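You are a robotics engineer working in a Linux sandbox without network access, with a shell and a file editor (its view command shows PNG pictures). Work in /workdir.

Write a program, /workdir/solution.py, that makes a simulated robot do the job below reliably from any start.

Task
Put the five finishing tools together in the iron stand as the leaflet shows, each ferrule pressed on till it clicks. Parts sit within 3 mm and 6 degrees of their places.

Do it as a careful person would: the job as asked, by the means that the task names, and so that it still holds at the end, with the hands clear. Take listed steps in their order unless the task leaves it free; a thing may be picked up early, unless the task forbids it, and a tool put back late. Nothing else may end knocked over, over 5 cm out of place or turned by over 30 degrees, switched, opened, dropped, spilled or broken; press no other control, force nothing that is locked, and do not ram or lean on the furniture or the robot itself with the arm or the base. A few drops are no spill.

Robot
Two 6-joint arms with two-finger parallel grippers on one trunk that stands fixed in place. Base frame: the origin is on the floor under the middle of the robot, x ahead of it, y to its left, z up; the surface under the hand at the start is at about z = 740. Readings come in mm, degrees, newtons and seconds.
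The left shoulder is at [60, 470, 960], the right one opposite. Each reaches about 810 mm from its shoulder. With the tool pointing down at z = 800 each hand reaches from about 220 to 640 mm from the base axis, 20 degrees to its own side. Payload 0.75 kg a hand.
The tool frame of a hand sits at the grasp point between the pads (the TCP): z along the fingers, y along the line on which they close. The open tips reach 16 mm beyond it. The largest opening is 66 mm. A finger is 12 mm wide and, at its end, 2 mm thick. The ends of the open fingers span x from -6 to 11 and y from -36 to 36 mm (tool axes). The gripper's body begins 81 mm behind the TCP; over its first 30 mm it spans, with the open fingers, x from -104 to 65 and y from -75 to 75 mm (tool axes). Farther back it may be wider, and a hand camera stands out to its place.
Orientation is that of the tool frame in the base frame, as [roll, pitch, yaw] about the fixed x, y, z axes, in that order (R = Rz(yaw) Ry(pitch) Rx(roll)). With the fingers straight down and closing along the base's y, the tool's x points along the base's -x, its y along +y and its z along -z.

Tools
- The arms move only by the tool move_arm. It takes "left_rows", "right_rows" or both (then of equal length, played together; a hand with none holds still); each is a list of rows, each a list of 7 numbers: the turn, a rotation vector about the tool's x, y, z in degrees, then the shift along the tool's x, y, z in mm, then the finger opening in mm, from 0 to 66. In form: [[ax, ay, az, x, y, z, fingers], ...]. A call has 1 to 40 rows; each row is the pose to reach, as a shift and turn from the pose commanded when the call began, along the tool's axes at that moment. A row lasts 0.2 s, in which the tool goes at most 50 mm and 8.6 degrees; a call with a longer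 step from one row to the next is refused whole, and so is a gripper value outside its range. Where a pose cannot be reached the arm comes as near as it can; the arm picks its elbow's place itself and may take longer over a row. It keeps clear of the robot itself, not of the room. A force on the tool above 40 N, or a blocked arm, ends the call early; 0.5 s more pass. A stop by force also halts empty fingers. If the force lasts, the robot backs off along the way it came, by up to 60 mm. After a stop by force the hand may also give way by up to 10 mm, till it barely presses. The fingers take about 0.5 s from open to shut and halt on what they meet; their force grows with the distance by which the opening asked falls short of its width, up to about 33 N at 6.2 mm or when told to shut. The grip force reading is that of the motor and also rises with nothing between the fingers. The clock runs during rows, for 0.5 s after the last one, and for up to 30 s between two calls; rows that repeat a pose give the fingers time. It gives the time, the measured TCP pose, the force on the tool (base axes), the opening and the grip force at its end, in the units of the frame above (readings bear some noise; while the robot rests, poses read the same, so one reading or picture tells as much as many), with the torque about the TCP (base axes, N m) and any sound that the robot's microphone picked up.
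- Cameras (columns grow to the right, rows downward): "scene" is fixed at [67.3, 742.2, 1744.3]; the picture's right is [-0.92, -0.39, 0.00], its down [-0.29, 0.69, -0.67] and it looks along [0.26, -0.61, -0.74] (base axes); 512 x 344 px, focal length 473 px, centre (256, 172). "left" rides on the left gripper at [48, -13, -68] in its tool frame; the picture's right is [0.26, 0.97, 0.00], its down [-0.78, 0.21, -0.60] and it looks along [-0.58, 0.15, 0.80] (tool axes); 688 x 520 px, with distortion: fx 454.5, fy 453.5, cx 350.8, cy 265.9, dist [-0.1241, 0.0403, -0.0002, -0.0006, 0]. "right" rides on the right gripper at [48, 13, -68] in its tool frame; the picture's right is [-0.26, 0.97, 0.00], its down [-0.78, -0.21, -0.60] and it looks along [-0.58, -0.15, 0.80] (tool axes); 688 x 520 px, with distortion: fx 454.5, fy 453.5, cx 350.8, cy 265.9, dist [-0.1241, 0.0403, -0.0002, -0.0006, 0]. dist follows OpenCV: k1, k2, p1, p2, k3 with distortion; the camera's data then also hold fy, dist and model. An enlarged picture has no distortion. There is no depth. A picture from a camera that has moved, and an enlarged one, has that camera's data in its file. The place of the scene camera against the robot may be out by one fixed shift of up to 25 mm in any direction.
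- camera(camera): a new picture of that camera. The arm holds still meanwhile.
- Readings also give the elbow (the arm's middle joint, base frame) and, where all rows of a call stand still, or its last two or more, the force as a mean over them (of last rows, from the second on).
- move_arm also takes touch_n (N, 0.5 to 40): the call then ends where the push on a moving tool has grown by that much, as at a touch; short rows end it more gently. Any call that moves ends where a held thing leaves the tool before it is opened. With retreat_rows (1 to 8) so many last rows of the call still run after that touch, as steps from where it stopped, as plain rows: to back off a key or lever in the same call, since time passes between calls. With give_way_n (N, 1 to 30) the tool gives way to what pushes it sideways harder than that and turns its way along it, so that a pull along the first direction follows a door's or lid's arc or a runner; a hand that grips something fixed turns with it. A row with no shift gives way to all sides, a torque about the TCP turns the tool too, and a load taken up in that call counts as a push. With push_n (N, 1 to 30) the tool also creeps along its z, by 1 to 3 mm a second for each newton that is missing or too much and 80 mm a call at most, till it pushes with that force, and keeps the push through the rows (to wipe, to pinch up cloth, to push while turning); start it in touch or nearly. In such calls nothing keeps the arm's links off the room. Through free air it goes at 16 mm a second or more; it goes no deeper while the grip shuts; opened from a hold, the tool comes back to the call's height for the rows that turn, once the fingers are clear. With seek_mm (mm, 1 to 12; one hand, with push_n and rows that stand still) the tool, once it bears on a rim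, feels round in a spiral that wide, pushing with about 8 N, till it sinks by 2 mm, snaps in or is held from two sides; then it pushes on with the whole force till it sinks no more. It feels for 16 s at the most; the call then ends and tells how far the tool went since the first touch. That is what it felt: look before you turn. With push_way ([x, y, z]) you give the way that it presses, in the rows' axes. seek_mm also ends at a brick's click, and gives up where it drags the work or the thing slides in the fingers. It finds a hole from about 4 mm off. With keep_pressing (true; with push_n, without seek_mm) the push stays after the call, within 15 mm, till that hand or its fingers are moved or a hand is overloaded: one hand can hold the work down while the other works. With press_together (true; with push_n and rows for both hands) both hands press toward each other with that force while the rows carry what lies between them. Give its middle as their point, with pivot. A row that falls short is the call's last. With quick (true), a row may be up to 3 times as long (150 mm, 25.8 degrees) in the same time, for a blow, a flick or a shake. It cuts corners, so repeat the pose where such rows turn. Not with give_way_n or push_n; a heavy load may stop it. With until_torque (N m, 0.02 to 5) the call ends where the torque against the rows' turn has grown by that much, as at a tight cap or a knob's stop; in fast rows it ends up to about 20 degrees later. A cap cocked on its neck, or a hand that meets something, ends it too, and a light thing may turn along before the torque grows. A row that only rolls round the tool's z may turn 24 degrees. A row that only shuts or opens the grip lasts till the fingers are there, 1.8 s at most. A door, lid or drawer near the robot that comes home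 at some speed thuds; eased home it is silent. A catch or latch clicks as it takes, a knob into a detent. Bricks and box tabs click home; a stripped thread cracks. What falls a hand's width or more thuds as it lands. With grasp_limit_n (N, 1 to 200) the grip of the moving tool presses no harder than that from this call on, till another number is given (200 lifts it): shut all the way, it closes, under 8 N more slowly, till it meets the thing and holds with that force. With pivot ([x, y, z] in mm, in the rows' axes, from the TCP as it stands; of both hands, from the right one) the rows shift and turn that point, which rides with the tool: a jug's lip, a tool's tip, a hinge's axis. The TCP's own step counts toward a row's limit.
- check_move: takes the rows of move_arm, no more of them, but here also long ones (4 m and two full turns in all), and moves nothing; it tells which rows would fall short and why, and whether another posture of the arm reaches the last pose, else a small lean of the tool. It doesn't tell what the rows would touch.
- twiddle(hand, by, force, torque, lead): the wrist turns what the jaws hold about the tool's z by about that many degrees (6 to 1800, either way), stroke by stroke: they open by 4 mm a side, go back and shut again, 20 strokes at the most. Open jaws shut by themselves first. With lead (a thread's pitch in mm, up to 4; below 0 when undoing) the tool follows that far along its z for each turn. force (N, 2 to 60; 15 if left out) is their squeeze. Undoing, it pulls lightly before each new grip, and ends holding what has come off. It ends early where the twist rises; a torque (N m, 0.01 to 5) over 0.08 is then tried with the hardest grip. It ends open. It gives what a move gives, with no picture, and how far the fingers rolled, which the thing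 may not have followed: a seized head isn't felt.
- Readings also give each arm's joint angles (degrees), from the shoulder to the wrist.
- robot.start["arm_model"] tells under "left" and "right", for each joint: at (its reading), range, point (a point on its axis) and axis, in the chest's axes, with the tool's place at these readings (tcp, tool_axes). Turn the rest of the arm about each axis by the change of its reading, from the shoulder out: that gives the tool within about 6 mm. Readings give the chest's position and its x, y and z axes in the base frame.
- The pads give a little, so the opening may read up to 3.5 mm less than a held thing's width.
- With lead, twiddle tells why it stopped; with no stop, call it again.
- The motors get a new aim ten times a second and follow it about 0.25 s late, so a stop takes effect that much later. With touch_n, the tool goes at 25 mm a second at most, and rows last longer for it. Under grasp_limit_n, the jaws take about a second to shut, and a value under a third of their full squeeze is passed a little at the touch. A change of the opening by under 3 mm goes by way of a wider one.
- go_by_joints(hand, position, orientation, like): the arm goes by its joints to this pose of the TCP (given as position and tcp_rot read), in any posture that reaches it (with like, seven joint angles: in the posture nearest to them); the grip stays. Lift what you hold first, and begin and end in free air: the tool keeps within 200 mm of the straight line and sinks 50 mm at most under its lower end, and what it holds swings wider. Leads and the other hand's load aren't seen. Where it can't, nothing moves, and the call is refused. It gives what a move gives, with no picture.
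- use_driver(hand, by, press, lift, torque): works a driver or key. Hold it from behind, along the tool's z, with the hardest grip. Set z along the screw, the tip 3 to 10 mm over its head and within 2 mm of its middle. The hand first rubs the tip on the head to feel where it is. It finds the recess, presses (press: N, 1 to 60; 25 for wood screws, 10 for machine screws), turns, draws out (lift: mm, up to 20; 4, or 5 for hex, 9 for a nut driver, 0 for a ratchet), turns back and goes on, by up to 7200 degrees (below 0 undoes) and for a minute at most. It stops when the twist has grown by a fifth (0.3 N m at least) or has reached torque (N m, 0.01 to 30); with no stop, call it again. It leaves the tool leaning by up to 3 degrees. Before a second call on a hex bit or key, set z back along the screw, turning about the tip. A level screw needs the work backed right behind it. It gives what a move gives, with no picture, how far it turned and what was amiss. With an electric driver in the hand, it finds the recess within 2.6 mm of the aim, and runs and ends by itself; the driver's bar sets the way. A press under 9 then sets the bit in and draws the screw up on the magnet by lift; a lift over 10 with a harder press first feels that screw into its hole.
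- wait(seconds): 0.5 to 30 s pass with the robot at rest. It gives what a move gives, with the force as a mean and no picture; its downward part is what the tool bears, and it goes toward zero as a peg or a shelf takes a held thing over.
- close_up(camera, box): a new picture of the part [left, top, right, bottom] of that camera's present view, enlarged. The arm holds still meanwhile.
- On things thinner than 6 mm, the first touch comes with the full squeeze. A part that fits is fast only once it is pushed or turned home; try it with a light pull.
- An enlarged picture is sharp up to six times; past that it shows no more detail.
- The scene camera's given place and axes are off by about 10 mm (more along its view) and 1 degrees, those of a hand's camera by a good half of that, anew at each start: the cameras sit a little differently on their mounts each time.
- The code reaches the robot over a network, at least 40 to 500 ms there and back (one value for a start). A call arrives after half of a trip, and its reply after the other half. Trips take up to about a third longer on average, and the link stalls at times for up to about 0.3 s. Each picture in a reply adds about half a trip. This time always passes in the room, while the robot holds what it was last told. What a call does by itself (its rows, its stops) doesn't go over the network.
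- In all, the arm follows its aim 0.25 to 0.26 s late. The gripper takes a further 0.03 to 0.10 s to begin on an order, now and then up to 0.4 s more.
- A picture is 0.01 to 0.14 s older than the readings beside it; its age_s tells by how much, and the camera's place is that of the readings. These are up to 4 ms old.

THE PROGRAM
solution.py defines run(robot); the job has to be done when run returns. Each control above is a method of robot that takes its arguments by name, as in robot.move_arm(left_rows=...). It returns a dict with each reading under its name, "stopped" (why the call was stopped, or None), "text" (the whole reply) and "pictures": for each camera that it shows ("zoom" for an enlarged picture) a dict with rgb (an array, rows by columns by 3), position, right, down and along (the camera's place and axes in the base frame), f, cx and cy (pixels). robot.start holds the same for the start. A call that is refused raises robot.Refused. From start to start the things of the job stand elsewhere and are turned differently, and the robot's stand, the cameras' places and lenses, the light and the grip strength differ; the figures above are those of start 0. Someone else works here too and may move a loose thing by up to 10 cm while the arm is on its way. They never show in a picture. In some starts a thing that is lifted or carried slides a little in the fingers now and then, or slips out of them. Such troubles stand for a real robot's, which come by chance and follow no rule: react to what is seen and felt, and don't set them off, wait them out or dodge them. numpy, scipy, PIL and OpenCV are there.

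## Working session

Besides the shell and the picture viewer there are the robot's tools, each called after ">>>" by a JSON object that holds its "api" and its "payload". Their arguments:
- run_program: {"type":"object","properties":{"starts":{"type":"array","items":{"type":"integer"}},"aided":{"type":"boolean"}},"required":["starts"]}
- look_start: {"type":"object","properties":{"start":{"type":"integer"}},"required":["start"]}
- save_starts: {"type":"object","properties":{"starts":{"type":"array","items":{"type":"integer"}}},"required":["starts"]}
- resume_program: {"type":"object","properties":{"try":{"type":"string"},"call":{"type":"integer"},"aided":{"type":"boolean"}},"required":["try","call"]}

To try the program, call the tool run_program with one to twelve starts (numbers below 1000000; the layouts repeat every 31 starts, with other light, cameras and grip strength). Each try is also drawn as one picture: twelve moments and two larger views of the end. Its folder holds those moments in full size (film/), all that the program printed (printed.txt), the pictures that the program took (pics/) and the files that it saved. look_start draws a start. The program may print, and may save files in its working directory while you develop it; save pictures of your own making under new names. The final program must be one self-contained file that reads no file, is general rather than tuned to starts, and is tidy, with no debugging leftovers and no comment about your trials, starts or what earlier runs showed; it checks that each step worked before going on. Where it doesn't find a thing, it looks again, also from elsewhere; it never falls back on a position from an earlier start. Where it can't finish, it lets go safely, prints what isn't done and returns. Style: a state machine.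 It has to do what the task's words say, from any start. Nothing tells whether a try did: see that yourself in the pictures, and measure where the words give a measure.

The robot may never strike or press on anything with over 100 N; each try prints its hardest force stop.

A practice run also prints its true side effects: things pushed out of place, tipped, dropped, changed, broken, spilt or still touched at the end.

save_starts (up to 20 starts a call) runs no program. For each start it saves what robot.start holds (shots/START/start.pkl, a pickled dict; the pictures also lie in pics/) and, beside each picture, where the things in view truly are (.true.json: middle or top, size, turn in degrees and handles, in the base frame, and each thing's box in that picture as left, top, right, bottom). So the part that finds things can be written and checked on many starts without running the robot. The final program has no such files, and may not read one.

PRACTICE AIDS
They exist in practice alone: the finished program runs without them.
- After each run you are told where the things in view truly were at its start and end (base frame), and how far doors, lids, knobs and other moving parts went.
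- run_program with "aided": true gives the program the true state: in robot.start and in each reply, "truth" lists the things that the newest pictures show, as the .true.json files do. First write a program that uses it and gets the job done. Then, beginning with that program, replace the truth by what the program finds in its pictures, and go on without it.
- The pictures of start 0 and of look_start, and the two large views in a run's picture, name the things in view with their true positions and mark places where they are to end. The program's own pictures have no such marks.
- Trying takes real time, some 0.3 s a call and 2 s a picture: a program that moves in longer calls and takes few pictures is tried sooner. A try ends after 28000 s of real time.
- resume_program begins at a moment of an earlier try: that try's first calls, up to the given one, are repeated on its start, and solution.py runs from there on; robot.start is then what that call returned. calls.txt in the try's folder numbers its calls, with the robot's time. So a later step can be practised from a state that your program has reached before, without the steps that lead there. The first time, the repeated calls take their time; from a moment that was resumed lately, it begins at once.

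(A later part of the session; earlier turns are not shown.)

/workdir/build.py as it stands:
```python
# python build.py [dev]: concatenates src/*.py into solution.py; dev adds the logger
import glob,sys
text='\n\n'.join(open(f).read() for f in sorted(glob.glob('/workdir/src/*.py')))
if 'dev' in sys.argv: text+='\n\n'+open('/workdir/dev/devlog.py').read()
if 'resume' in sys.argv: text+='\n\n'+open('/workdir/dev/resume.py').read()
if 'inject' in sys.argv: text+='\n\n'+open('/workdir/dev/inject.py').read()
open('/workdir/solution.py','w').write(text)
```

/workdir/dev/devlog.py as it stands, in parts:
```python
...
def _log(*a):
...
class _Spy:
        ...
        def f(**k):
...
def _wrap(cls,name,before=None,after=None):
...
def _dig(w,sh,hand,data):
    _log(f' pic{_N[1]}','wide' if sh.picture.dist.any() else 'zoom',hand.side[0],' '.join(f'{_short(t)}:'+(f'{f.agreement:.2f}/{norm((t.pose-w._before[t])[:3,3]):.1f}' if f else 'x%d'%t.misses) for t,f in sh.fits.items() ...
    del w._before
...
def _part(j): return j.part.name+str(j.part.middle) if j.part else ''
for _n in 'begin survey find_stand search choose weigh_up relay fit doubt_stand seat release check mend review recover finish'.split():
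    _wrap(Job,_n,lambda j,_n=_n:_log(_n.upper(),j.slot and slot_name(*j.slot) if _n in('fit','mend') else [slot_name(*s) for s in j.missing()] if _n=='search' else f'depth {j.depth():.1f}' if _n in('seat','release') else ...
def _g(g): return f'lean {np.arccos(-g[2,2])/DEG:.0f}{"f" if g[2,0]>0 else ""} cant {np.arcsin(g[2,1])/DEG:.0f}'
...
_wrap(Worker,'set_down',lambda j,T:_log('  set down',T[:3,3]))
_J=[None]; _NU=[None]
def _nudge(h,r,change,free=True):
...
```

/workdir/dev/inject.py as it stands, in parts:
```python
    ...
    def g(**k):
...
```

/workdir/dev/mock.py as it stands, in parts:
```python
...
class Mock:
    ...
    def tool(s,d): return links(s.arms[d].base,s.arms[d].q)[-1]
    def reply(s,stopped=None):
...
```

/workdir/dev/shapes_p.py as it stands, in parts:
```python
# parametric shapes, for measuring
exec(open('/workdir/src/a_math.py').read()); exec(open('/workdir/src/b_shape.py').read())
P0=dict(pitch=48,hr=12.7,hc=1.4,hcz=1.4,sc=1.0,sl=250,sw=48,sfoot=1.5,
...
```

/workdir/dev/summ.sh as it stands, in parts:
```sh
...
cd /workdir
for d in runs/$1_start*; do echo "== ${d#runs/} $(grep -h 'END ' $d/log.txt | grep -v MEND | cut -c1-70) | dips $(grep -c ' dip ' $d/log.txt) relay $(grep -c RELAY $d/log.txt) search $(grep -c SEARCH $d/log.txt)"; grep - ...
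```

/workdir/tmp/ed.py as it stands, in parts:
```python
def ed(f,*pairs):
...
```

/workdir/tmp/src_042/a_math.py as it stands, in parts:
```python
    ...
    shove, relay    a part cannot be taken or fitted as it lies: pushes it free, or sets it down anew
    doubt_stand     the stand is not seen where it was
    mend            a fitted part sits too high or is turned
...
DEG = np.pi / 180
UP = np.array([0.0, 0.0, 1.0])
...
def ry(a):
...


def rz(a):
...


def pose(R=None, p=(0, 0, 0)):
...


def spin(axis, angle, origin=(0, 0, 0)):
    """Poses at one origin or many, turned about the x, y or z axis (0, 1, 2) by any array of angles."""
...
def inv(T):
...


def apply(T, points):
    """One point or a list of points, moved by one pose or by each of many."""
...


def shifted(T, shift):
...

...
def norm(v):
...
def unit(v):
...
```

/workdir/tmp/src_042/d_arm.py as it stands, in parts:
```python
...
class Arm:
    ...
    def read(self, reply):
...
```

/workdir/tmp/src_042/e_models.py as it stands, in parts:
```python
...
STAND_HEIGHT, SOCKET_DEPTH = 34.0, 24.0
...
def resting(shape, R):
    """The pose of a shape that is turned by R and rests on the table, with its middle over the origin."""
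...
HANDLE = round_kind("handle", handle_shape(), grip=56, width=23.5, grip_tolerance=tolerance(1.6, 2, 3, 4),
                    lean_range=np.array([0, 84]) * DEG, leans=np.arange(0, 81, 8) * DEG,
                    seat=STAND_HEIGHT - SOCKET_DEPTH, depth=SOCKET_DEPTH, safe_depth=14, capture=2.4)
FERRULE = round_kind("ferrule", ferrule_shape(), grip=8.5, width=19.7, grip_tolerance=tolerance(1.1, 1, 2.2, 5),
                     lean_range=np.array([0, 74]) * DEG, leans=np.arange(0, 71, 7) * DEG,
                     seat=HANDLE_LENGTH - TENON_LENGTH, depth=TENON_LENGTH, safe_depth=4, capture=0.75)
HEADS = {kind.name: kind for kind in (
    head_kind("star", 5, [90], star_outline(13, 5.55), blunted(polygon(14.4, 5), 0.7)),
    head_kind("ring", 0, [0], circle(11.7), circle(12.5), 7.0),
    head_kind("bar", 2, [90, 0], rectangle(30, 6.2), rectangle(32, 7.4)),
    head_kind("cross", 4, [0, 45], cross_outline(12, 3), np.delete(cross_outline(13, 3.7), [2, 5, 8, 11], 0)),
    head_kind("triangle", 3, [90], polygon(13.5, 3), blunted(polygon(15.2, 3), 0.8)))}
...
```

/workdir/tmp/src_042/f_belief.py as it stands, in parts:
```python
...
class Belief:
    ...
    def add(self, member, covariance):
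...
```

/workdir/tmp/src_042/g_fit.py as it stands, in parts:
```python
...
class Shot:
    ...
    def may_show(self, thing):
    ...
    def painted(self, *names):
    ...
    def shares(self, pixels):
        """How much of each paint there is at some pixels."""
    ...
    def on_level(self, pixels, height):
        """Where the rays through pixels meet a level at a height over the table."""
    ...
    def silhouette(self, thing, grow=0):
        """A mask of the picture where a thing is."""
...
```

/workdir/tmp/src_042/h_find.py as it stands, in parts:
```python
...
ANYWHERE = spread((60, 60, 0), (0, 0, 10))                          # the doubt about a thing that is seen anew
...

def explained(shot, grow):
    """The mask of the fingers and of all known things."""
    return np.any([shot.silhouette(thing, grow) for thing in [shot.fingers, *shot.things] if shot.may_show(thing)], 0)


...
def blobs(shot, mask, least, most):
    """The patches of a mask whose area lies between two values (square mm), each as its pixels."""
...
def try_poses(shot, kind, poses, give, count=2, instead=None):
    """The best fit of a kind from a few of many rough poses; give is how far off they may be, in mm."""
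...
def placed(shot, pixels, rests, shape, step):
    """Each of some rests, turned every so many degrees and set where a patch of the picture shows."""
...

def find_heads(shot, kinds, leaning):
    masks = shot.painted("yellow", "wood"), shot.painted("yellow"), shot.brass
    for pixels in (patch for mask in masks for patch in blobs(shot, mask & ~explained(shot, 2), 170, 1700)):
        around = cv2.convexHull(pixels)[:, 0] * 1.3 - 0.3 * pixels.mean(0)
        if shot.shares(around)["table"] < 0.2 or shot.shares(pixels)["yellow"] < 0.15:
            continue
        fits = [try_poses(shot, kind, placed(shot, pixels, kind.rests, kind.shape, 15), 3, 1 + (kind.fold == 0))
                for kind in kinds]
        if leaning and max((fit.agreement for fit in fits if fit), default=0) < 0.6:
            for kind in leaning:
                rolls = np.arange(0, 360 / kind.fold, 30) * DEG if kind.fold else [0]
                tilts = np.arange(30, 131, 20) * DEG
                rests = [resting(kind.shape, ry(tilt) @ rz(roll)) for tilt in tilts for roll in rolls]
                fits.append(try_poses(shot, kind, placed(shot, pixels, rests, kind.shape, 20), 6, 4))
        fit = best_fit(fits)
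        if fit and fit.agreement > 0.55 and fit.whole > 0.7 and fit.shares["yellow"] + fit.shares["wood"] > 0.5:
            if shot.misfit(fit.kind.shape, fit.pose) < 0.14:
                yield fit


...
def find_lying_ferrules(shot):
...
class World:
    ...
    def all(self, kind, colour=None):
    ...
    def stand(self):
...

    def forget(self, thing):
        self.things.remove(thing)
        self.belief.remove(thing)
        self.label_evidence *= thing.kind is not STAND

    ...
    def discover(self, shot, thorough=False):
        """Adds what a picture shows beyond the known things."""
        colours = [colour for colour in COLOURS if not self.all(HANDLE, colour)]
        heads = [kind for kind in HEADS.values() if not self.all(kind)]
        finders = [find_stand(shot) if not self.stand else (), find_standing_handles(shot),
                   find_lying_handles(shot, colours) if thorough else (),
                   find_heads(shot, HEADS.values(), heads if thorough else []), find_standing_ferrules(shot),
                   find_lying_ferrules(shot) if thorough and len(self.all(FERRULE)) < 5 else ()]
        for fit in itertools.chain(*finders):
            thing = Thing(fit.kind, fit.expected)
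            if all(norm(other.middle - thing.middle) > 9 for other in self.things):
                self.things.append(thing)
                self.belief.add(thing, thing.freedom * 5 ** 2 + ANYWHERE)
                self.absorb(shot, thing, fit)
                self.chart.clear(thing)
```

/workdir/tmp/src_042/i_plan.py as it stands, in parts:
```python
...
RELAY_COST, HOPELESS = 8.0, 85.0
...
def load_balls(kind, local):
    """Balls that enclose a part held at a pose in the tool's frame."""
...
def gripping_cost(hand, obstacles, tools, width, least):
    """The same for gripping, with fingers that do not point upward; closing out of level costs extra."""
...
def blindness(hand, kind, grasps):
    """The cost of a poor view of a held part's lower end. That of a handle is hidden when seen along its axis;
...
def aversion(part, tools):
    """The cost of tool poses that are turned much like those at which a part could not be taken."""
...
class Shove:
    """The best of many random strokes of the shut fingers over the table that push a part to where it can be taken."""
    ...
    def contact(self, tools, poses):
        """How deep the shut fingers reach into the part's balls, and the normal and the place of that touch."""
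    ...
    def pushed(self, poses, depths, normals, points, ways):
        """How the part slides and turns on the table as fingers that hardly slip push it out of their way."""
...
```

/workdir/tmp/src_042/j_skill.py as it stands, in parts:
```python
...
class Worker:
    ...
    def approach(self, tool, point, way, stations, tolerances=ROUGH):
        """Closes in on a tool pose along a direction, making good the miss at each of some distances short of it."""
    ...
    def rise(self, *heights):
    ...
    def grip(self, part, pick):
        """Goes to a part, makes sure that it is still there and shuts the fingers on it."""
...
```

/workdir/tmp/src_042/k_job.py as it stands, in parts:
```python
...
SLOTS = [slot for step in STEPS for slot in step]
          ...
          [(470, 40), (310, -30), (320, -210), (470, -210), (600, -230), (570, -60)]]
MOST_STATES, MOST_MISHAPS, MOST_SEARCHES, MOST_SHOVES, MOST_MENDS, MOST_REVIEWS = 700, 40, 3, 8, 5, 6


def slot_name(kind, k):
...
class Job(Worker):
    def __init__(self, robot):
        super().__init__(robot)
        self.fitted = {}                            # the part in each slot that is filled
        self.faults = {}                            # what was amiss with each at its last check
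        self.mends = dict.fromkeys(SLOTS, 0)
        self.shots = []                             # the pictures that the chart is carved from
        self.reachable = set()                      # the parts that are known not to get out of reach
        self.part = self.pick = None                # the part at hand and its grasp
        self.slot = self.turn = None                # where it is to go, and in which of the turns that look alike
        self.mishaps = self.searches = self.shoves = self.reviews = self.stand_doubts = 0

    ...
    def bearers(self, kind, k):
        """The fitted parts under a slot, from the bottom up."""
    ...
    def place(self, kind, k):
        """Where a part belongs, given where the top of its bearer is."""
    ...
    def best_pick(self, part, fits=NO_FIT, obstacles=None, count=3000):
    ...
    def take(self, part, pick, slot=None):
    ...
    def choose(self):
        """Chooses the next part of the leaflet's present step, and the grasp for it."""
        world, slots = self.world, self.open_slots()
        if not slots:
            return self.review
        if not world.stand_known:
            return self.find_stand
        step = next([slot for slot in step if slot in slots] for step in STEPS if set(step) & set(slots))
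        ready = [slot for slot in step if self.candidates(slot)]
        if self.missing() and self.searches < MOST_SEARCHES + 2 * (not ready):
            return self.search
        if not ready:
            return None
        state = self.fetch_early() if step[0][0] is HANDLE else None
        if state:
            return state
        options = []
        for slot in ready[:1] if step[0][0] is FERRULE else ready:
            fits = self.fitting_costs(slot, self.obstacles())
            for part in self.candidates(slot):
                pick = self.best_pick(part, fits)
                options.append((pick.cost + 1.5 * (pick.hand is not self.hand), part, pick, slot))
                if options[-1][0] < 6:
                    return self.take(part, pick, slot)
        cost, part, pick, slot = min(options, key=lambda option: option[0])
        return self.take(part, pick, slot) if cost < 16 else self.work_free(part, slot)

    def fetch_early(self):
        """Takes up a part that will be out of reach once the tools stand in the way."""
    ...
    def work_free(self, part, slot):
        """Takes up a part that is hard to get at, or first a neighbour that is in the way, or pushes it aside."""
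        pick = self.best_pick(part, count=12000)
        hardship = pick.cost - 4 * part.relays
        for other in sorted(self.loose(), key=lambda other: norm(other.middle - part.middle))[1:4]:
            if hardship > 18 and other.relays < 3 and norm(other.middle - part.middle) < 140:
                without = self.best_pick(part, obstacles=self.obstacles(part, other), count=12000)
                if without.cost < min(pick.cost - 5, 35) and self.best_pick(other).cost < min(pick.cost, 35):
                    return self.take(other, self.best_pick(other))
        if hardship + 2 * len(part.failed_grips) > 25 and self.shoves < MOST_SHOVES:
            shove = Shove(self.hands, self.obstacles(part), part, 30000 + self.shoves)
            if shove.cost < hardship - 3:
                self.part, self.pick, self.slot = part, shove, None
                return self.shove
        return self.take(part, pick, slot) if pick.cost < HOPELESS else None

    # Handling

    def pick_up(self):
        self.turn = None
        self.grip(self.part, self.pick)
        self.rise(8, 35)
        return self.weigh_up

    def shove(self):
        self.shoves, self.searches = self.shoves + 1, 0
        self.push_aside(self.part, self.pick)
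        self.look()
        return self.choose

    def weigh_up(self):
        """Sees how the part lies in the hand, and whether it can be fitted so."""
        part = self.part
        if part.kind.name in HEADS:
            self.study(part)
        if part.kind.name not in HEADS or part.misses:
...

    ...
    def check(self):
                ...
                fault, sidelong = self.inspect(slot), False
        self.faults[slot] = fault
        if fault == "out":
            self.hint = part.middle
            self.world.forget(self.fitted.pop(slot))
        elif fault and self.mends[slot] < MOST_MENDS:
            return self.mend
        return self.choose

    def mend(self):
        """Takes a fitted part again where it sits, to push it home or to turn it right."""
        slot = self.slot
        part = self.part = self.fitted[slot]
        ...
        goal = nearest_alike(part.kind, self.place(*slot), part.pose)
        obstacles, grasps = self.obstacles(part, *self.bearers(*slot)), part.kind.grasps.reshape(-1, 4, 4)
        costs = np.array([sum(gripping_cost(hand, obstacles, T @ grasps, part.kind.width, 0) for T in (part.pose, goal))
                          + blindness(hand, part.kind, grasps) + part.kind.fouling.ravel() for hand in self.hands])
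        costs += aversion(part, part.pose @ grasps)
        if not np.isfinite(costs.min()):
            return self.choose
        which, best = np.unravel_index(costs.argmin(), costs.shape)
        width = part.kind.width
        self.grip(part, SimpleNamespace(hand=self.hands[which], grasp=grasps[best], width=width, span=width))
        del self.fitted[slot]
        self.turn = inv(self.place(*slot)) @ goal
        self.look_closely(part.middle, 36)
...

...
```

View /workdir/runs/043_start196/film.png

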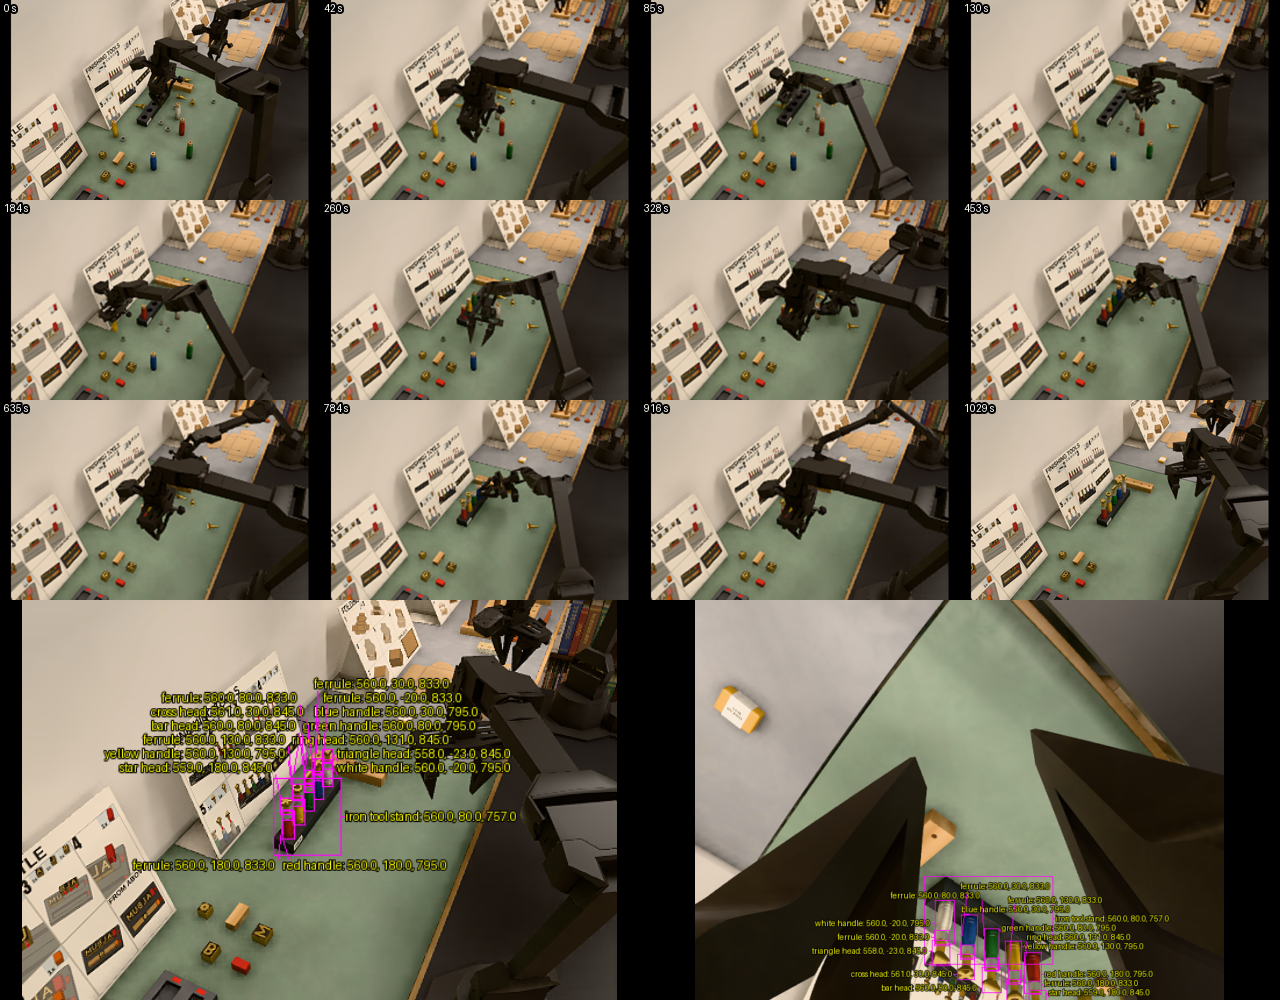

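```bash
cd /workdir && python - <<'E'
import sys; sys.path.insert(0,'tmp')
from ed import ed
ed('k_job.py',
'''MOST_STATES, MOST_MISHAPS, MOST_SEARCHES, MOST_SHOVES, MOST_MENDS, MOST_REVIEWS = 700, 40, 3, 8, 5, 6
''','''MOST_STATES, MOST_MISHAPS, MOST_SEARCHES = 700, 40, 3
MOST_SHOVES, MOST_REMOVALS, MOST_MENDS, MOST_REVIEWS = 8, 10, 5, 6
''',
'''self.shoves = self.reviews''','''self.shoves = self.removals = self.reviews''',
'''        state = self.fetch_early() if step[0][0] is HANDLE else None
''','''        state = self.fetch_early()
''',
'''        """Takes up a part that is hard to get at, or first a neighbour that is in the way, or pushes it aside."""''',
'''        """Takes up a part that is hard to get at, or first one that is in the way, or pushes it aside."""''',
'''                return self.shove
        return self.take(part, pick, slot) if pick.cost < HOPELESS else None
''','''                return self.shove
        if hardship + 6 * len(part.failed_grips) > 45 and self.fitted and self.removals < MOST_REMOVALS:
            cost, slots = self.tools_in_the_way(part)
            if slots and cost < min(hardship - 10, HOPELESS):
                self.reachable.discard(part)
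                self.slot = max((slot for slot in slots if slot[0] is not FERRULE), key=SLOTS.index)
                return self.take_out
        return self.take(part, pick, slot) if pick.cost < HOPELESS else None

    def tools_in_the_way(self, part):
        """The slots of the tools without which a loose part is best reached, after the cost of reaching it then."""
        options = []
        for first, last in itertools.combinations_with_replacement(range(5), 2):
            slots = [(kind, k) for kind, k in self.fitted if first <= k <= last and (HANDLE, k) in self.fitted]
            if last - first < 3:
                obstacles = self.obstacles(part, *map(self.fitted.get, slots))
                options.append((self.best_pick(part, obstacles=obstacles, count=12000).cost + 2 * len(slots), slots))
        return min(options, key=lambda option: option[0])
''',
'''    def weigh_up(self):
''','''    def regrip(self, goal):
        """Takes the fitted part at hand where it sits, to bring it to a pose near by. Tells whether it could."""
        part = self.part
        grasps, width = part.kind.grasps.reshape(-1, 4, 4), part.kind.width
        obstacles = self.obstacles(*[mate for (_, k), mate in self.fitted.items() if k == self.slot[1]])
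        costs = np.array([sum(gripping_cost(hand, obstacles, T @ grasps, width, 0) for T in (part.pose, goal))
                          + blindness(hand, part.kind, grasps) + part.kind.fouling.ravel() for hand in self.hands])
        costs += aversion(part, part.pose @ grasps)
        if not np.isfinite(costs.min()):
            return False
        which, best = np.unravel_index(costs.argmin(), costs.shape)
        self.grip(part, SimpleNamespace(hand=self.hands[which], grasp=grasps[best], width=width, span=width))
        del self.fitted[self.slot]
        return True

    def take_out(self):
        """Draws a head out of its handle, or a handle with its ferrule out of the stand, to set it aside a while."""
        kind, k = self.slot
        part = self.part = self.fitted[self.slot]
        self.removals += 1
        if not self.regrip(shifted(part.pose, kind.depth * UP)):
            return self.choose
        if kind is HANDLE and self.fitted.get((FERRULE, k)) in self.world.things:
            self.world.forget(self.fitted[FERRULE, k])
        self.slot, stations = None, np.linspace(kind.depth, 0, 5)
        self.approach(shifted(self.hand.tool(), (kind.depth + 5) * UP), part.local[:3, 3], UP, stations)
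        self.rise(20)
        return self.weigh_up

    def weigh_up(self):
''',
'''        self.faults[slot] = fault
        if fault == "out":
            self.hint = part.middle
            self.world.forget(self.fitted.pop(slot))
        elif fault and self.mends[slot] < MOST_MENDS:
            return self.mend
        return self.choose
''','''        self.faults[slot] = fault
        if fault == "out":
            self.hint = part.middle
            self.world.forget(self.fitted.pop(slot))
            return self.choose
        ferrule = self.fitted.get((FERRULE, slot[1]))
        if ferrule and ferrule not in self.world.things:        # it has come back on its handle
            ferrule.local = self.place(FERRULE, slot[1])
            self.world.add(ferrule, ferrule.freedom * 3 ** 2)
        return self.mend if fault and self.mends[slot] < MOST_MENDS else self.choose
''',
'''        obstacles, grasps = self.obstacles(part, *self.bearers(*slot)), part.kind.grasps.reshape(-1, 4, 4)
        costs = np.array([sum(gripping_cost(hand, obstacles, T @ grasps, part.kind.width, 0) for T in (part.pose, goal))
                          + blindness(hand, part.kind, grasps) + part.kind.fouling.ravel() for hand in self.hands])
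        costs += aversion(part, part.pose @ grasps)
        if not np.isfinite(costs.min()):
            return self.choose
        which, best = np.unravel_index(costs.argmin(), costs.shape)
        width = part.kind.width
        self.grip(part, SimpleNamespace(hand=self.hands[which], grasp=grasps[best], width=width, span=width))
        del self.fitted[slot]
''','''        if not self.regrip(goal):
            return self.choose
''')
ed('h_find.py',
'''def explained(shot, grow):
    """The mask of the fingers and of all known things."""
    return np.any([shot.silhouette(thing, grow) for thing in [shot.fingers, *shot.things] if shot.may_show(thing)], 0)
''','''def explained(shot, grow, but=None):
    """The mask of the fingers and of all known things."""
    things = [thing for thing in [shot.fingers, *shot.things] if thing is not but and shot.may_show(thing)]
    return np.any([shot.silhouette(thing, grow) for thing in things], 0)
''',
'''def find_heads(shot, kinds, leaning):
    masks = shot.painted("yellow", "wood"), shot.painted("yellow"), shot.brass
    for pixels in (patch for mask in masks for patch in blobs(shot, mask & ~explained(shot, 2), 170, 1700)):
        around = cv2.convexHull(pixels)[:, 0] * 1.3 - 0.3 * pixels.mean(0)
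        if shot.shares(around)["table"] < 0.2 or shot.shares(pixels)["yellow"] < 0.15:
            continue
        fits = [try_poses(shot, kind, placed(shot, pixels, kind.rests, kind.shape, 15), 3, 1 + (kind.fold == 0))
                for kind in kinds]
''','''def may_rest(shot, pixels, stand):
    """Whether a patch shows over the top of the stand if that is given, and otherwise on the table."""
    if stand:
        spot = shot.on_level(pixels.mean(0), STAND_HEIGHT + 10)
        return (abs(apply(inv(stand.pose), spot)[:2]) < (135, 40)).all()
    return shot.shares(cv2.convexHull(pixels)[:, 0] * 1.3 - 0.3 * pixels.mean(0))["table"] >= 0.2


def find_heads(shot, kinds, leaning, stand=None):
    """Heads on the table or, if that is given, on the top of the stand."""
    masks = shot.painted("yellow", "wood"), shot.painted("yellow"), shot.brass
    bed = pose(None, STAND_HEIGHT * bool(stand) * UP)
    for pixels in (patch for mask in masks for patch in blobs(shot, mask & ~explained(shot, 2, stand), 170, 1700)):
        if not may_rest(shot, pixels, stand) or shot.shares(pixels)["yellow"] < 0.15:
            continue
        fits = [try_poses(shot, kind, placed(shot, pixels, bed @ kind.rests, kind.shape, 15), 3, 1 + (kind.fold == 0))
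                for kind in kinds]
''',
'''                rests = [resting(kind.shape, ry(tilt) @ rz(roll)) for tilt''','''                rests = [bed @ resting(kind.shape, ry(tilt) @ rz(roll)) for tilt''',
'''    def forget(self, thing):
''','''    def add(self, thing, doubt):
        self.things.append(thing)
        self.belief.add(thing, doubt)

    def forget(self, thing):
''',
'''                   find_lying_ferrules(shot) if thorough and len(self.all(FERRULE)) < 5 else ()]
''','''                   find_lying_ferrules(shot) if thorough and len(self.all(FERRULE)) < 5 else (),
                   find_heads(shot, heads, heads, self.stand) if thorough and self.stand else ()]
''',
'''                self.things.append(thing)
                self.belief.add(thing, thing.freedom * 5 ** 2 + ANYWHERE)
''','''                self.add(thing, thing.freedom * 5 ** 2 + ANYWHERE)
''')
ed('a_math.py','''    doubt_stand     the''','''    take_out        a part has come to lie where the tools bar the way to it: sets them aside for a while
    doubt_stand     the''')
E
awk 'length>120' src/*.py; cat dev/mock.py; cat dev/mocks.sh
```

```text
# crude stand-in for the simulator: ideal arms with noise, flat shaded pictures, toy contacts. For finding logic faults only.
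import sys,os,pickle,runpy,numpy as np,cv2
G=runpy.run_path('/workdir/solution.py'); globals().update({k:v for k,v in G.items() if not k.startswith('_') and k!='run'})
L=pickle.load(open('/workdir/dev/layouts.pkl','rb'))
RGB=dict(red=(150,35,20),yellow=(170,125,10),green=(40,95,35),blue=(25,60,100),white=(175,160,135))
class Mock:
    class Refused(Exception): pass
    def __init__(s,k,drops=(),moves=(),slides=()):
        s.start=pickle.load(open(f'/workdir/shots/{k}/start.pkl','rb')); s.rng=np.random.default_rng(k); s.t=0; s.held=None; s.n=0; s.drops,s.moves,s.slides=set(drops),set(moves),set(slides); s.picks=0; s.since=0
        s.arms={d:Arm(s,d) for d in SHOULDERS}; s.mount={d:inv(links(a.base,a.q)[-1])@Picture(s.start['pictures'][d]).given for d,a in s.arms.items()}; s.things=[]; s.heard=''
        for o in L[k%31]:
            n=o['name']; c=np.array(o['centre']); y=o['yaw']*DEG
            if 'stand' in n: s.things.append(Thing(STAND,pose(rz(y),[*c[:2],TABLE])))
            elif 'handle' in n: s.things.append(Thing(HANDLE,pose(None,[*c[:2],TABLE]),n.split()[0]))
            elif n=='ferrule': s.things.append(Thing(FERRULE,pose(None,[*c[:2],TABLE])))
            elif 'head' in n:
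                kd=HEADS[n.split()[0]]; s.things.append(Thing(kd,spin(2,y-np.pi/2,(*c[:2],0))@kd.rests[0]))
        while sum(t.kind is FERRULE for t in s.things)<5: s.things.append(Thing(FERRULE,pose(None,[260,300+30*len(s.things)%90,TABLE])))
        s.wall=max(615,max(t.middle[0] for t in s.things if -130<t.middle[1]<220)+35)
    def tool(s,d): return links(s.arms[d].base,s.arms[d].q)[-1]
    def reply(s,stopped=None):
        s.t+=1; r=dict(time=s.t,stopped=stopped,text=s.heard); s.heard=''
        for d,a in s.arms.items():
            T=s.tool(d); r.update({f'{d}_position':T[:3,3],f'{d}_tcp_rot':Rotation.from_matrix(T[:3,:3]).as_euler('xyz',degrees=True),f'{d}_grip_width':a.width,f'{d}_ft_force':np.zeros(3),f'{d}_joint angles':np.insert(a.q*a.signs/DEG,2,0)})
        return r
    def mouths(s,t):
        if t.kind is HANDLE: return [s.things[0].pose@pose(None,(x,0,34)) for x in SOCKETS]
        return [u.pose@pose(None,(0,0,90)) for u in s.things if u.kind is HANDLE]
    def drive(s,d,aim,noise):
        a=s.arms[d]; c=joints_for(a.base,aim)
        if not np.isfinite(c).all(): print('UNREACHABLE'); return
        c=c+sag(c)+noise*np.array([.09,.18,.3,.1,.22,.2])*DEG*s.rng.normal(size=6); old=a.q; a.q=np.clip(a.q,c-PLAY,c+PLAY)
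        if s.held and s.held[0]==d:
            t=s.held[1]; T=s.tool(d)@s.held[2]; floor=TABLE-(t.kind.shape.corners@T[2,:3]).min(); fix=np.zeros(3)
            for M in s.mouths(t):
                off=(T-M)[:3,3]; was=(t.local-M)[2,3]
                if norm(off[:2])<12 and off[2]<0:
                    if was<-.05 or norm(off[:2])<{HANDLE:2.,FERRULE:.7}.get(t.kind,1.2):
                        floor=M[2,3]-t.kind.depth; fix[:2]=-off[:2]*.7
                        if t.kind is FERRULE and T[2,3]<floor-1 and not t.clicked: t.clicked=True; s.heard='heard: snap'
                    else: floor=M[2,3]
            fix[2]=max(floor-T[2,3],0)
            if fix.any(): a.q=joints_for(a.base,shifted(s.tool(d),fix))
            t.local=s.tool(d)@s.held[2]
    def settle(s,t,fall=False):
        T=t.local
        for M in s.mouths(t):
            if norm((T-M)[:2,3])<2.5 and T[2,3]<M[2,3]:
                R=turn_onto(T[:3,2],UP)@T[:3,:3]; t.local=pose(rz(s.rng.normal()*2.5*DEG)@R,[*M[:2,3],T[2,3] if t.kind is FERRULE and not t.clicked else M[2,3]-t.kind.depth]); return
        if fall: t.local=spin(2,s.rng.uniform(0,6.3),(*s.free(t.middle[:2]),0))@t.kind.rests[1 if t.kind in(HANDLE,FERRULE) else 0]; return
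        opts=[spin(2,heading(T[:3,2]) if abs(r[2,2])<.9 else 0,(*t.middle[:2],0))@r for r in t.kind.rests]; t.local=min(opts,key=lambda o:abs(o[2,2]-T[2,2]))
    def free(s,p):
        for i in range(999):
            c=p+s.rng.normal(size=2)*(30+i/4)
            if 260<c[0]<s.things[0].pose[0,3]-40 and all(u.kind.shape.distance(apply(inv(u.pose),np.r_[c,748]))>55 for u in s.things): break
        return c
    def go_by_joints(s,hand,position,orientation,like):
        a=s.arms[hand]; a.aim=pose(Rotation.from_euler('xyz',orientation,degrees=True).as_matrix(),position); s.drive(hand,a.aim,1); return s.reply()
    def move_arm(s,**k):
        (key,rows),=k.items(); d=key[:-5]; a=s.arms[d]; A=a.aim; assert len(rows)<=40
        for i,r in enumerate(rows):
            new=A@pose(rot(np.array(r[:3])*DEG),r[3:6]); g=gap(a.aim,new); assert norm(g[:3])<50 and norm(g[3:])<8.6*DEG and 0<=r[6]<=66
            if norm(g)>1e-3: s.drive(d,new,1)
            a.aim=new; T=s.tool(d)
            if s.held and s.held[0]==d:
                s.since+=1
                if r[6]>0: t=s.held[1]; s.held=None; s.settle(t); a.width=r[6]
                elif s.since==25 and s.picks in s.drops: t=s.held[1]; s.held=None; s.settle(t,True); a.width=0; return s.reply('left the tool')
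                elif s.since==28 and s.picks in s.slides: s.held[2]=pose(ry(.12),PINCH+[1,0,1.5])@pose(None,-PINCH)@s.held[2]
            else:
                a.width=r[6]
                for t in s.things[1:]:
                    p=apply(inv(t.pose)@T,PINCH)
                    tang=t.kind.name in HEADS and 4<p[2]<17
                    if r[6]==0 and norm(p[:2])<6 and (abs(p[2]-t.kind.grip)<8 or tang):
                        t.local=squared(t.kind,T,t.pose); s.held=[d,t,inv(T)@t.pose]; a.width=(5.9 if tang else t.kind.width)-1.5; s.picks+=1; s.since=0; break
                    if r[6]==1 and norm(t.middle-T[:3,3])<80:
                        dp,nm,pt=Shove.contact(T[None],t.pose[None],load_balls(t.kind,np.eye(4)))
                        if dp[0]>0: t.local=Shove.pushed(t.pose[None],t.kind,dp,nm,pt,unit(g[:3]*[1,1,0])[None])[0]
                    if s.picks in s.moves and r[6]<66 and norm(apply(T,[0,0,65])-t.middle)<25 and t.pose[2,3]<748 and norm(t.middle[:2]-s.things[0].middle[:2])>0: s.moves.remove(s.picks); t.local=shifted(t.local,np.r_[s.free(t.middle[:2])-t.middle[:2],0])
            B=gripper_balls(a.width); Pn=apply(T,B[:,:3])
            for t in s.things:
                if not(s.held and s.held[1] is t) and norm(t.middle-T[:3,3])<250:
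                    m=(t.kind.shape.distance(apply(inv(t.pose),Pn))-B[:,3]*.7).min()
                    if m<-2.5 and norm(Pn-t.middle).min()<t.kind.shape.radius+25: print('  touch',t.name,round(m,1),'call',s.t)
        return s.reply()
    def camera(s,camera,box=None):
        D=dict(s.start['pictures'][camera]); C=s.tool(camera)@s.mount[camera]; D.update(position=C[:3,3],right=C[:3,0],down=C[:3,1],along=C[:3,2])
        if box:
            z=688/(box[2]-box[0]); m=Picture(D).rays(np.array([box[0]+box[2],box[1]+box[3]])/2); D.pop('dist'); D.pop('fy'); D['f']*=z; D['cx'],D['cy']=np.array([344,260])-m[:2]/m[2]*D['f']
        P=Picture(D); im=np.zeros((520,688,3),np.uint8); im[:]=(145,156,124); faces=[]; I=inv(C)
        def face(X,col,order=0):
            Y=apply(I,X)
            if (Y[:,2]>.45*norm(Y)).all(): faces.append((norm(Y.mean(0))+order,P.project(Y),col))
        for y in range(-200,230,25):
            for z in range(0,250,25): face(np.array([[s.wall+.25*(z+b),y+a,TABLE+z+b] for a,b in((0,0),(26,0),(26,26),(0,26))]),(215,200,178),500)
        def skin(T,rings,col,cap=None,order=0):
            R=apply(T,np.array(rings).reshape(-1,3)).reshape(len(rings),-1,3); A=np.roll(R,-1,1)
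            for i in range(len(R)-1):
                N=unit(np.cross(A[i+1]-R[i],R[i+1]-A[i]))
                for j in np.flatnonzero(((C[:3,3]-R[i])*N).sum(1)>0): face(np.array([R[i,j],A[i,j],A[i+1,j],R[i+1,j]]),tuple(np.array(col)*(.72+.22*N[j,2]+.08*N[j,0])),order)
        def tube(T,prof,col,order=0): skin(T,[level(circle(r,24),z) for r,z in prof],col,order=order)
        for t in s.things:
            T=t.pose
            if t.kind is STAND:
                O=np.concatenate([np.linspace(a,b,8,endpoint=False) for a,b in zip(rectangle(250,48),np.roll(rectangle(250,48),-1,0))]); skin(T,[level(O,2.8),level(O,33.5),level(O*[.9,0],33.5)],(85,75,68),order=300)
                for x in SOCKETS: face(apply(T,level(circle(12.4)+[x,0],32.8)),(20,18,15),150)
                if apply(inv(T),C[:3,3])[1]<-24: face(apply(T,[[-119,-24,10],[-79,-24,10],[-79,-24,28],[-119,-24,28]]),(170,160,140),150)
            elif t.kind is HANDLE:
                lo=max(0,774-T[2,3]) if s.things[0].kind.shape.distance(apply(inv(s.things[0].pose),T[:3,3]))<0 else 0
                tube(T,[(0,lo)]+[(11.8,z) for z in np.linspace(lo,52,7)]+[(11.3,60),(10.25,67),(9.9,71),(9.9,76.6),(7.5,76.6)],RGB[t.colour],5); tube(T,[(7.5,76.6),(7.5,90),(3.37,90)],(235,178,118),1.5); tube(T,[(3.37,90),(0,90)],(70,40,20),1.5)
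            elif t.kind is FERRULE: tube(T,[(7.73,0),(9.84,0),(9.84,7),(9.84,13.5)],(150,145,125)); tube(T,[(9.84,13.5),(7.73,13.5)],(235,228,200)); tube(T,[(7.73,13.5),(7.73,7),(7.73,0)],(90,88,75),2)
            else:
                gold=(205,150,40); top=max([20 if norm((T-M)[:2,3])<2 and T[2,3]<M[2,3]-19 else 0 for M in s.mouths(t)])
                tube(T,([] if top else [(0,.25),(1.1,.25),(2.7,1.8),(2.95,3),(2.95,11),(2.95,20)])+[(6.5,20),(6.5,29),(6.5,38)],gold); fl=t.kind.shape.pieces[2]; skin(T,[*fl.reshape(3,-1,3),fl[-len(fl)//3:]*[0,0,1]],(170,120,25),order=2)
                for pc in t.kind.shape.pieces[3:]:
                    r=pc.reshape(2,-1,3); r=r if t.name not in('star','cross') else r[:,::-1]; skin(T,[r[0],r[1]],(150,105,20),order=-3)
                    if apply(inv(T),C[:3,3])[2]>51: face(apply(T,r[1][:-1] if t.name in('ring','bar','triangle') else r[1]),(235,180,60),-12)
                if t.name=='ring' and apply(inv(T),C[:3,3])[2]>51: face(apply(T,level(circle(7),51)),(140,100,20),-13)
        for sd in(1,-1):
            a,b=[r+[0,sd*s.arms[camera].width/2,0] for r in finger_rings(sd)]; skin(s.tool(camera),[*np.linspace(a,b,9),b.mean(0)+0*b],(40,32,20))
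        big=cv2.resize(im,None,fx=2,fy=2)
        for _,u,col in sorted(faces,key=lambda f:-f[0]):
            if abs(u).max()<2e4: cv2.fillPoly(big,[np.round(((u+.5)*2-.5)*16).astype(np.int32)],tuple(map(float,col)),cv2.LINE_8,4)
        D['rgb']=cv2.resize(big,(688,520),interpolation=cv2.INTER_AREA); return dict(s.reply(),pictures={'zoom' if box else camera:D})
    def close_up(s,camera,box):
        assert 0<=box[0]<box[2]<=688 and 0<=box[1]<box[3]<=520,box; return s.camera(camera,box)
if __name__=='__main__':
    k=int(sys.argv[1]); d=f'/workdir/tmp/mock{k}'; os.system(f'rm -rf {d}'); os.makedirs(d); os.chdir(d)
    M=Mock(k,*[eval(a) for a in sys.argv[2:]]); G['run'](M); S=inv(M.things[0].pose)
    print(k,'calls',M.t,' '.join(f'{t.name.split()[0]}{np.round((S@t.pose)[:3,3]).astype(int).tolist()}' for t in M.things[1:]))
#!/bin/bash
# usage: mocks.sh L1 L2 ... (two at a time)
cd /workdir; export OMP_NUM_THREADS=1
printf "%s\n" "$@" | xargs -P2 -I{} sh -c 'timeout 900 python dev/mock.py {} > tmp/m{}.txt 2>&1'
for k in "$@"; do echo "== $k: $(grep -c touch tmp/m$k.txt) touches; $(grep -v touch tmp/m$k.txt | cut -c1-400)"; grep -h "MISHAP\|CRASH\|END \|Error\|RELAY\|SEARCH\|CAPPED" tmp/mock$k/log.txt | grep -v MEND | cut -c1-110 | head -14; done
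```

```bash
cd /workdir && python - <<'E'
s=open('dev/mock.py').read()
s=s.replace("                elif s.since==25 and s.picks in s.drops:","""                elif s.since==25 and s.held[1].name in DROP and sum(u.kind is FERRULE and u.clicked for u in s.things)==5:
                    t=s.held[1]; x,y,yaw,z,k=DROP.pop(t.name); s.held=None; t.local=spin(2,(yaw-90)*DEG,(x,y,z))@t.kind.rests[k]; a.width=0; return s.reply('left the tool')
                elif s.since==25 and s.picks in s.drops:""")
s=s.replace("class Mock:","DROP=eval(os.environ.get('DROP','{}'))\nclass Mock:")
s=s.replace("""                        dp,nm,pt=Shove.contact(T[None],t.pose[None],load_balls(t.kind,np.eye(4)))
                        if dp[0]>0: t.local=Shove.pushed(t.pose[None],t.kind,dp,nm,pt,unit(g[:3]*[1,1,0])[None])[0]""","""                        sv=SimpleNamespace(part=t,body=load_balls(t.kind,np.eye(4))); dp,nm,pt=Shove.contact(sv,T[None],t.pose[None])
                        if dp[0]>0: t.local=Shove.pushed(sv,t.pose[None],dp,nm,pt,unit(g[:3]*[1,1,0])[None])[0]""")
# ferrules ride on handles
s=s.replace("        s.t+=1; r=dict(","""        for f in s.things:
            if f.kind is FERRULE and f.clicked and not(s.held and s.held[1] is f):
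                if not hasattr(f,'on'): f.on=min((u for u in s.things if u.kind is HANDLE),key=lambda u:norm(u.middle-f.middle))
                f.local=f.on.pose@pose(None,(0,0,76.6))
        s.t+=1; r=dict(""")
open('dev/mock.py','w').write(s)
s=open('dev/devlog.py').read()
s=s.replace("choose weigh_up relay","choose take_out weigh_up relay").replace("in('fit','mend')","in('fit','mend','take_out')")
s=s.replace("""(f'{f.agreement:.2f}/{norm((t.pose-w._before[t])[:3,3]):.1f}' if f""","""(f'{f.agreement:.2f}/{norm((t.pose-w._before[t])[:3,3]):.1f}'+(f'/b{f.shares["yellow"]+f.shares["wood"]:.2f}' if t.fitted and t.kind.name in HEADS else '') if f""")
s=s.replace("_J=[None]; _NU","_wrap(Job,'tools_in_the_way',None,lambda j,r,p:_log('  in the way',p.name,f'{r[0]:.1f}',[slot_name(*s) for s in r[1]]))\n_wrap(Job,'work_free',None,lambda j,r,p,s:_log('  work free',p.name,p.middle,r and r.__name__))\n_J=[None]; _NU")
open('dev/devlog.py','w').write(s)
E
python build.py dev; export OMP_NUM_THREADS=1
(DROP="{'bar':(600,83,-18,0,0)}" timeout 560 python dev/mock.py 7 > tmp/m7.txt 2>&1 &
DROP="{'ring':(510,55,10,34,0),'cross':(577,-4,116,0,0)}" timeout 560 python dev/mock.py 9 > tmp/m9.txt 2>&1 ; wait); cat tmp/m7.txt tmp/m9.txt | cut -c1-500 | tail -30
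```

```text
7 calls 1105 red[-100, 0, 10] star[-100, 0, 80] yellow[-50, 0, 10] ring[-50, 0, 80] green[0, 0, 10] bar[0, 0, 80] blue[50, 0, 10] cross[50, 0, 80] white[100, 0, 10] triangle[100, 0, 80] ferrule[-100, 0, 87] ferrule[50, 0, 87] ferrule[-50, 0, 87] ferrule[100, 0, 87] ferrule[0, 0, 87]
  touch ring -2.5 call 555
  touch ring -2.5 call 555
  touch star -3.7 call 789
  touch star -4.0 call 789
  touch star -2.8 call 789
  touch star -2.8 call 789
  touch star -2.6 call 793
  touch star -4.2 call 794
  touch star -4.6 call 794
  touch star -4.2 call 794
  touch star -3.3 call 794
Not done: the yellow tool's ring, the blue tool's cross, the white tool's triangle
9 calls 907 red[-100, 0, 10] star[-100, 0, 80] yellow[-50, 0, 10] ring[-50, -4, 36] green[0, 0, 10] bar[0, 0, 80] blue[50, 0, 10] cross[179, -134, 2] white[100, 0, 10] triangle[83, -114, 6] ferrule[100, 0, 87] ferrule[-50, 0, 87] ferrule[0, 0, 87] ferrule[50, 0, 87] ferrule[-100, 0, 87]
```

```bash
cd /workdir && for m in 7 9; do echo == $m; sed 's/ t[0-9]* c/ c/' tmp/mock$m/log.txt | awk '/left the tool/{p=1} p' | grep -v "pic[0-9]\|press\|steer\|dip\|ident\|width\|CHOOSE\|CHECK\|SEAT\|WEIGH\|lift\|turn cost" | cut -c1-170 | head -75; done
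```

```text
== 7
[741 c104] STOPPED left the tool
[743 c104] MISHAP travel the move was stopped
[743 c104] RECOVER 
[743 c104]   forget bar [428.9 -24.5 843.6]
[749 c105] SEARCH ["the green tool's bar"]
[760 c110]   new bar [597.7  76.0 746.5] tilt 90
[761 c120]   in the way bar 25.7 ["the red tool's handle", "the yellow tool's handle", "the red tool's ferrule", "the yellow tool's ferrule", "the red tool's star", "the 
[761 c120]   work free bar [599.8  82.8 746.6] take_out
[761 c120] TAKE_OUT the yellow tool's ring
[784 c123] RELAY 
[784 c123]   set down [439.7 -20.2 742.2]
[796 c134]   in the way bar 20.7 ["the red tool's handle", "the red tool's ferrule", "the red tool's star"]
[796 c134]   work free bar [599.8  82.7 746.5] take_out
[796 c134] TAKE_OUT the red tool's star
[815 c136] RELAY 
[815 c136]   set down [342.7  -8.8 742.8]
[827 c141]   work free bar [599.9  82.8 746.4] pick_up
[827 c141] PICK bar[599.9  82.8 746.4] left cost 41.1 w6 lean 112 cant 0 FETCH
[841 c143] RELAY 
[841 c143]   set down [607.9 107.3 746.3]
[852 c148]   work free bar [600.9  82.9 746.1] pick_up
[852 c148] PICK bar[600.9  82.9 746.1] left cost 46.9 w6 lean 113 cant 2 FETCH
[866 c150] RELAY 
[866 c150]   set down [329.2 164.9 746.5]
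[877 c153] PICK star[336.6  15.2 746.5] left cost 2.6 w13 lean 65f cant 0 slot
[897 c155] FIT the red tool's star
[914 c156] RELEASE depth 20.2
[921 c157]   fault the red tool's star None [ 0.2 -0.2 -0.4] tilt 0.1 yaw -2.7
[921 c158] PICK ring[424.4   0.3 747.9] left cost 2.5 w13 lean 64f cant 0 slot
[936 c160] FIT the yellow tool's ring
[951 c161] RELEASE depth 20.2
[958 c162]   fault the yellow tool's ring None [ 0.0 -0.1 -0.2] tilt 0.0
[958 c162] PICK bar[349.9 179.7 746.2] left cost 3.7 w13 lean 71f cant 0 slot
[974 c164] FIT the green tool's bar
[989 c165] RELEASE depth 20.4
[996 c166]   fault the green tool's bar None [-0.1 -0.1 -0.1] tilt 0.1 yaw 1.6
[996 c166] PICK cross[352.9 -56.0 748.3] right cost 2.6 w13 lean 62f cant 0 slot
[1011 c168] FIT the blue tool's cross
[1030 c169] RELEASE depth 20.4
[1037 c170]   fault the blue tool's cross None [ 0.0 -0.1 -0.2] tilt 0.1 yaw -0.2
[1037 c171] PICK triangle[ 518.8 -242.0  750.3] right cost 3.4 w13 lean 72f cant 0 slot
[1053 c173] FIT the white tool's triangle
[1080 c175] RELEASE depth 18.0
[1087 c176]   fault the white tool's triangle None [ 0.0 -0.0 -0.2] tilt 0.1 yaw 0.2
[1087 c176] REVIEW 
[1091 c178]   fault the red tool's star None [ 0.1 -0.0 -0.3] tilt 0.1 yaw -2.7
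[1094 c179]   fault the yellow tool's ring None [ 0.1  0.0 -0.2] tilt 0.1
[1097 c180]   fault the green tool's bar None [ 0.0  0.1 -0.2] tilt 0.1 yaw 1.6
[1100 c181]   fault the blue tool's cross None [-0.0  0.0 -0.2] tilt 0.1 yaw -0.3
[1103 c182]   fault the white tool's triangle None [-0.0  0.0 -0.3] tilt 0.0 yaw 0.2
[1103 c182] FINISH 
[1105 c182] END real 3 min, rss 454 MB
== 9
[654 c76] STOPPED left the tool
[656 c76] MISHAP travel the move was stopped
[656 c76] RECOVER 
[656 c76]   forget ring [567.1 -36.3 886.1]
[662 c76] SEARCH ["the yellow tool's ring"]
[704 c90] SEARCH ["the yellow tool's ring"]
[744 c103] SEARCH ["the yellow tool's ring"]
[784 c118] PICK bar[414.4  31.3 746.5] left cost 3.3 w13 lean 64f cant 0 slot
[804 c120] FIT the green tool's bar
[818 c121] RELEASE depth 20.7
[825 c122]   fault the green tool's bar None [-0.0  0.0 -0.2] tilt 0.1 yaw -0.9
[825 c122] SEARCH ["the yellow tool's ring"]
[865 c134] SEARCH ["the yellow tool's ring"]
[905 c149] FINISH 
[907 c150] END real 3 min, rss 300 MB
```

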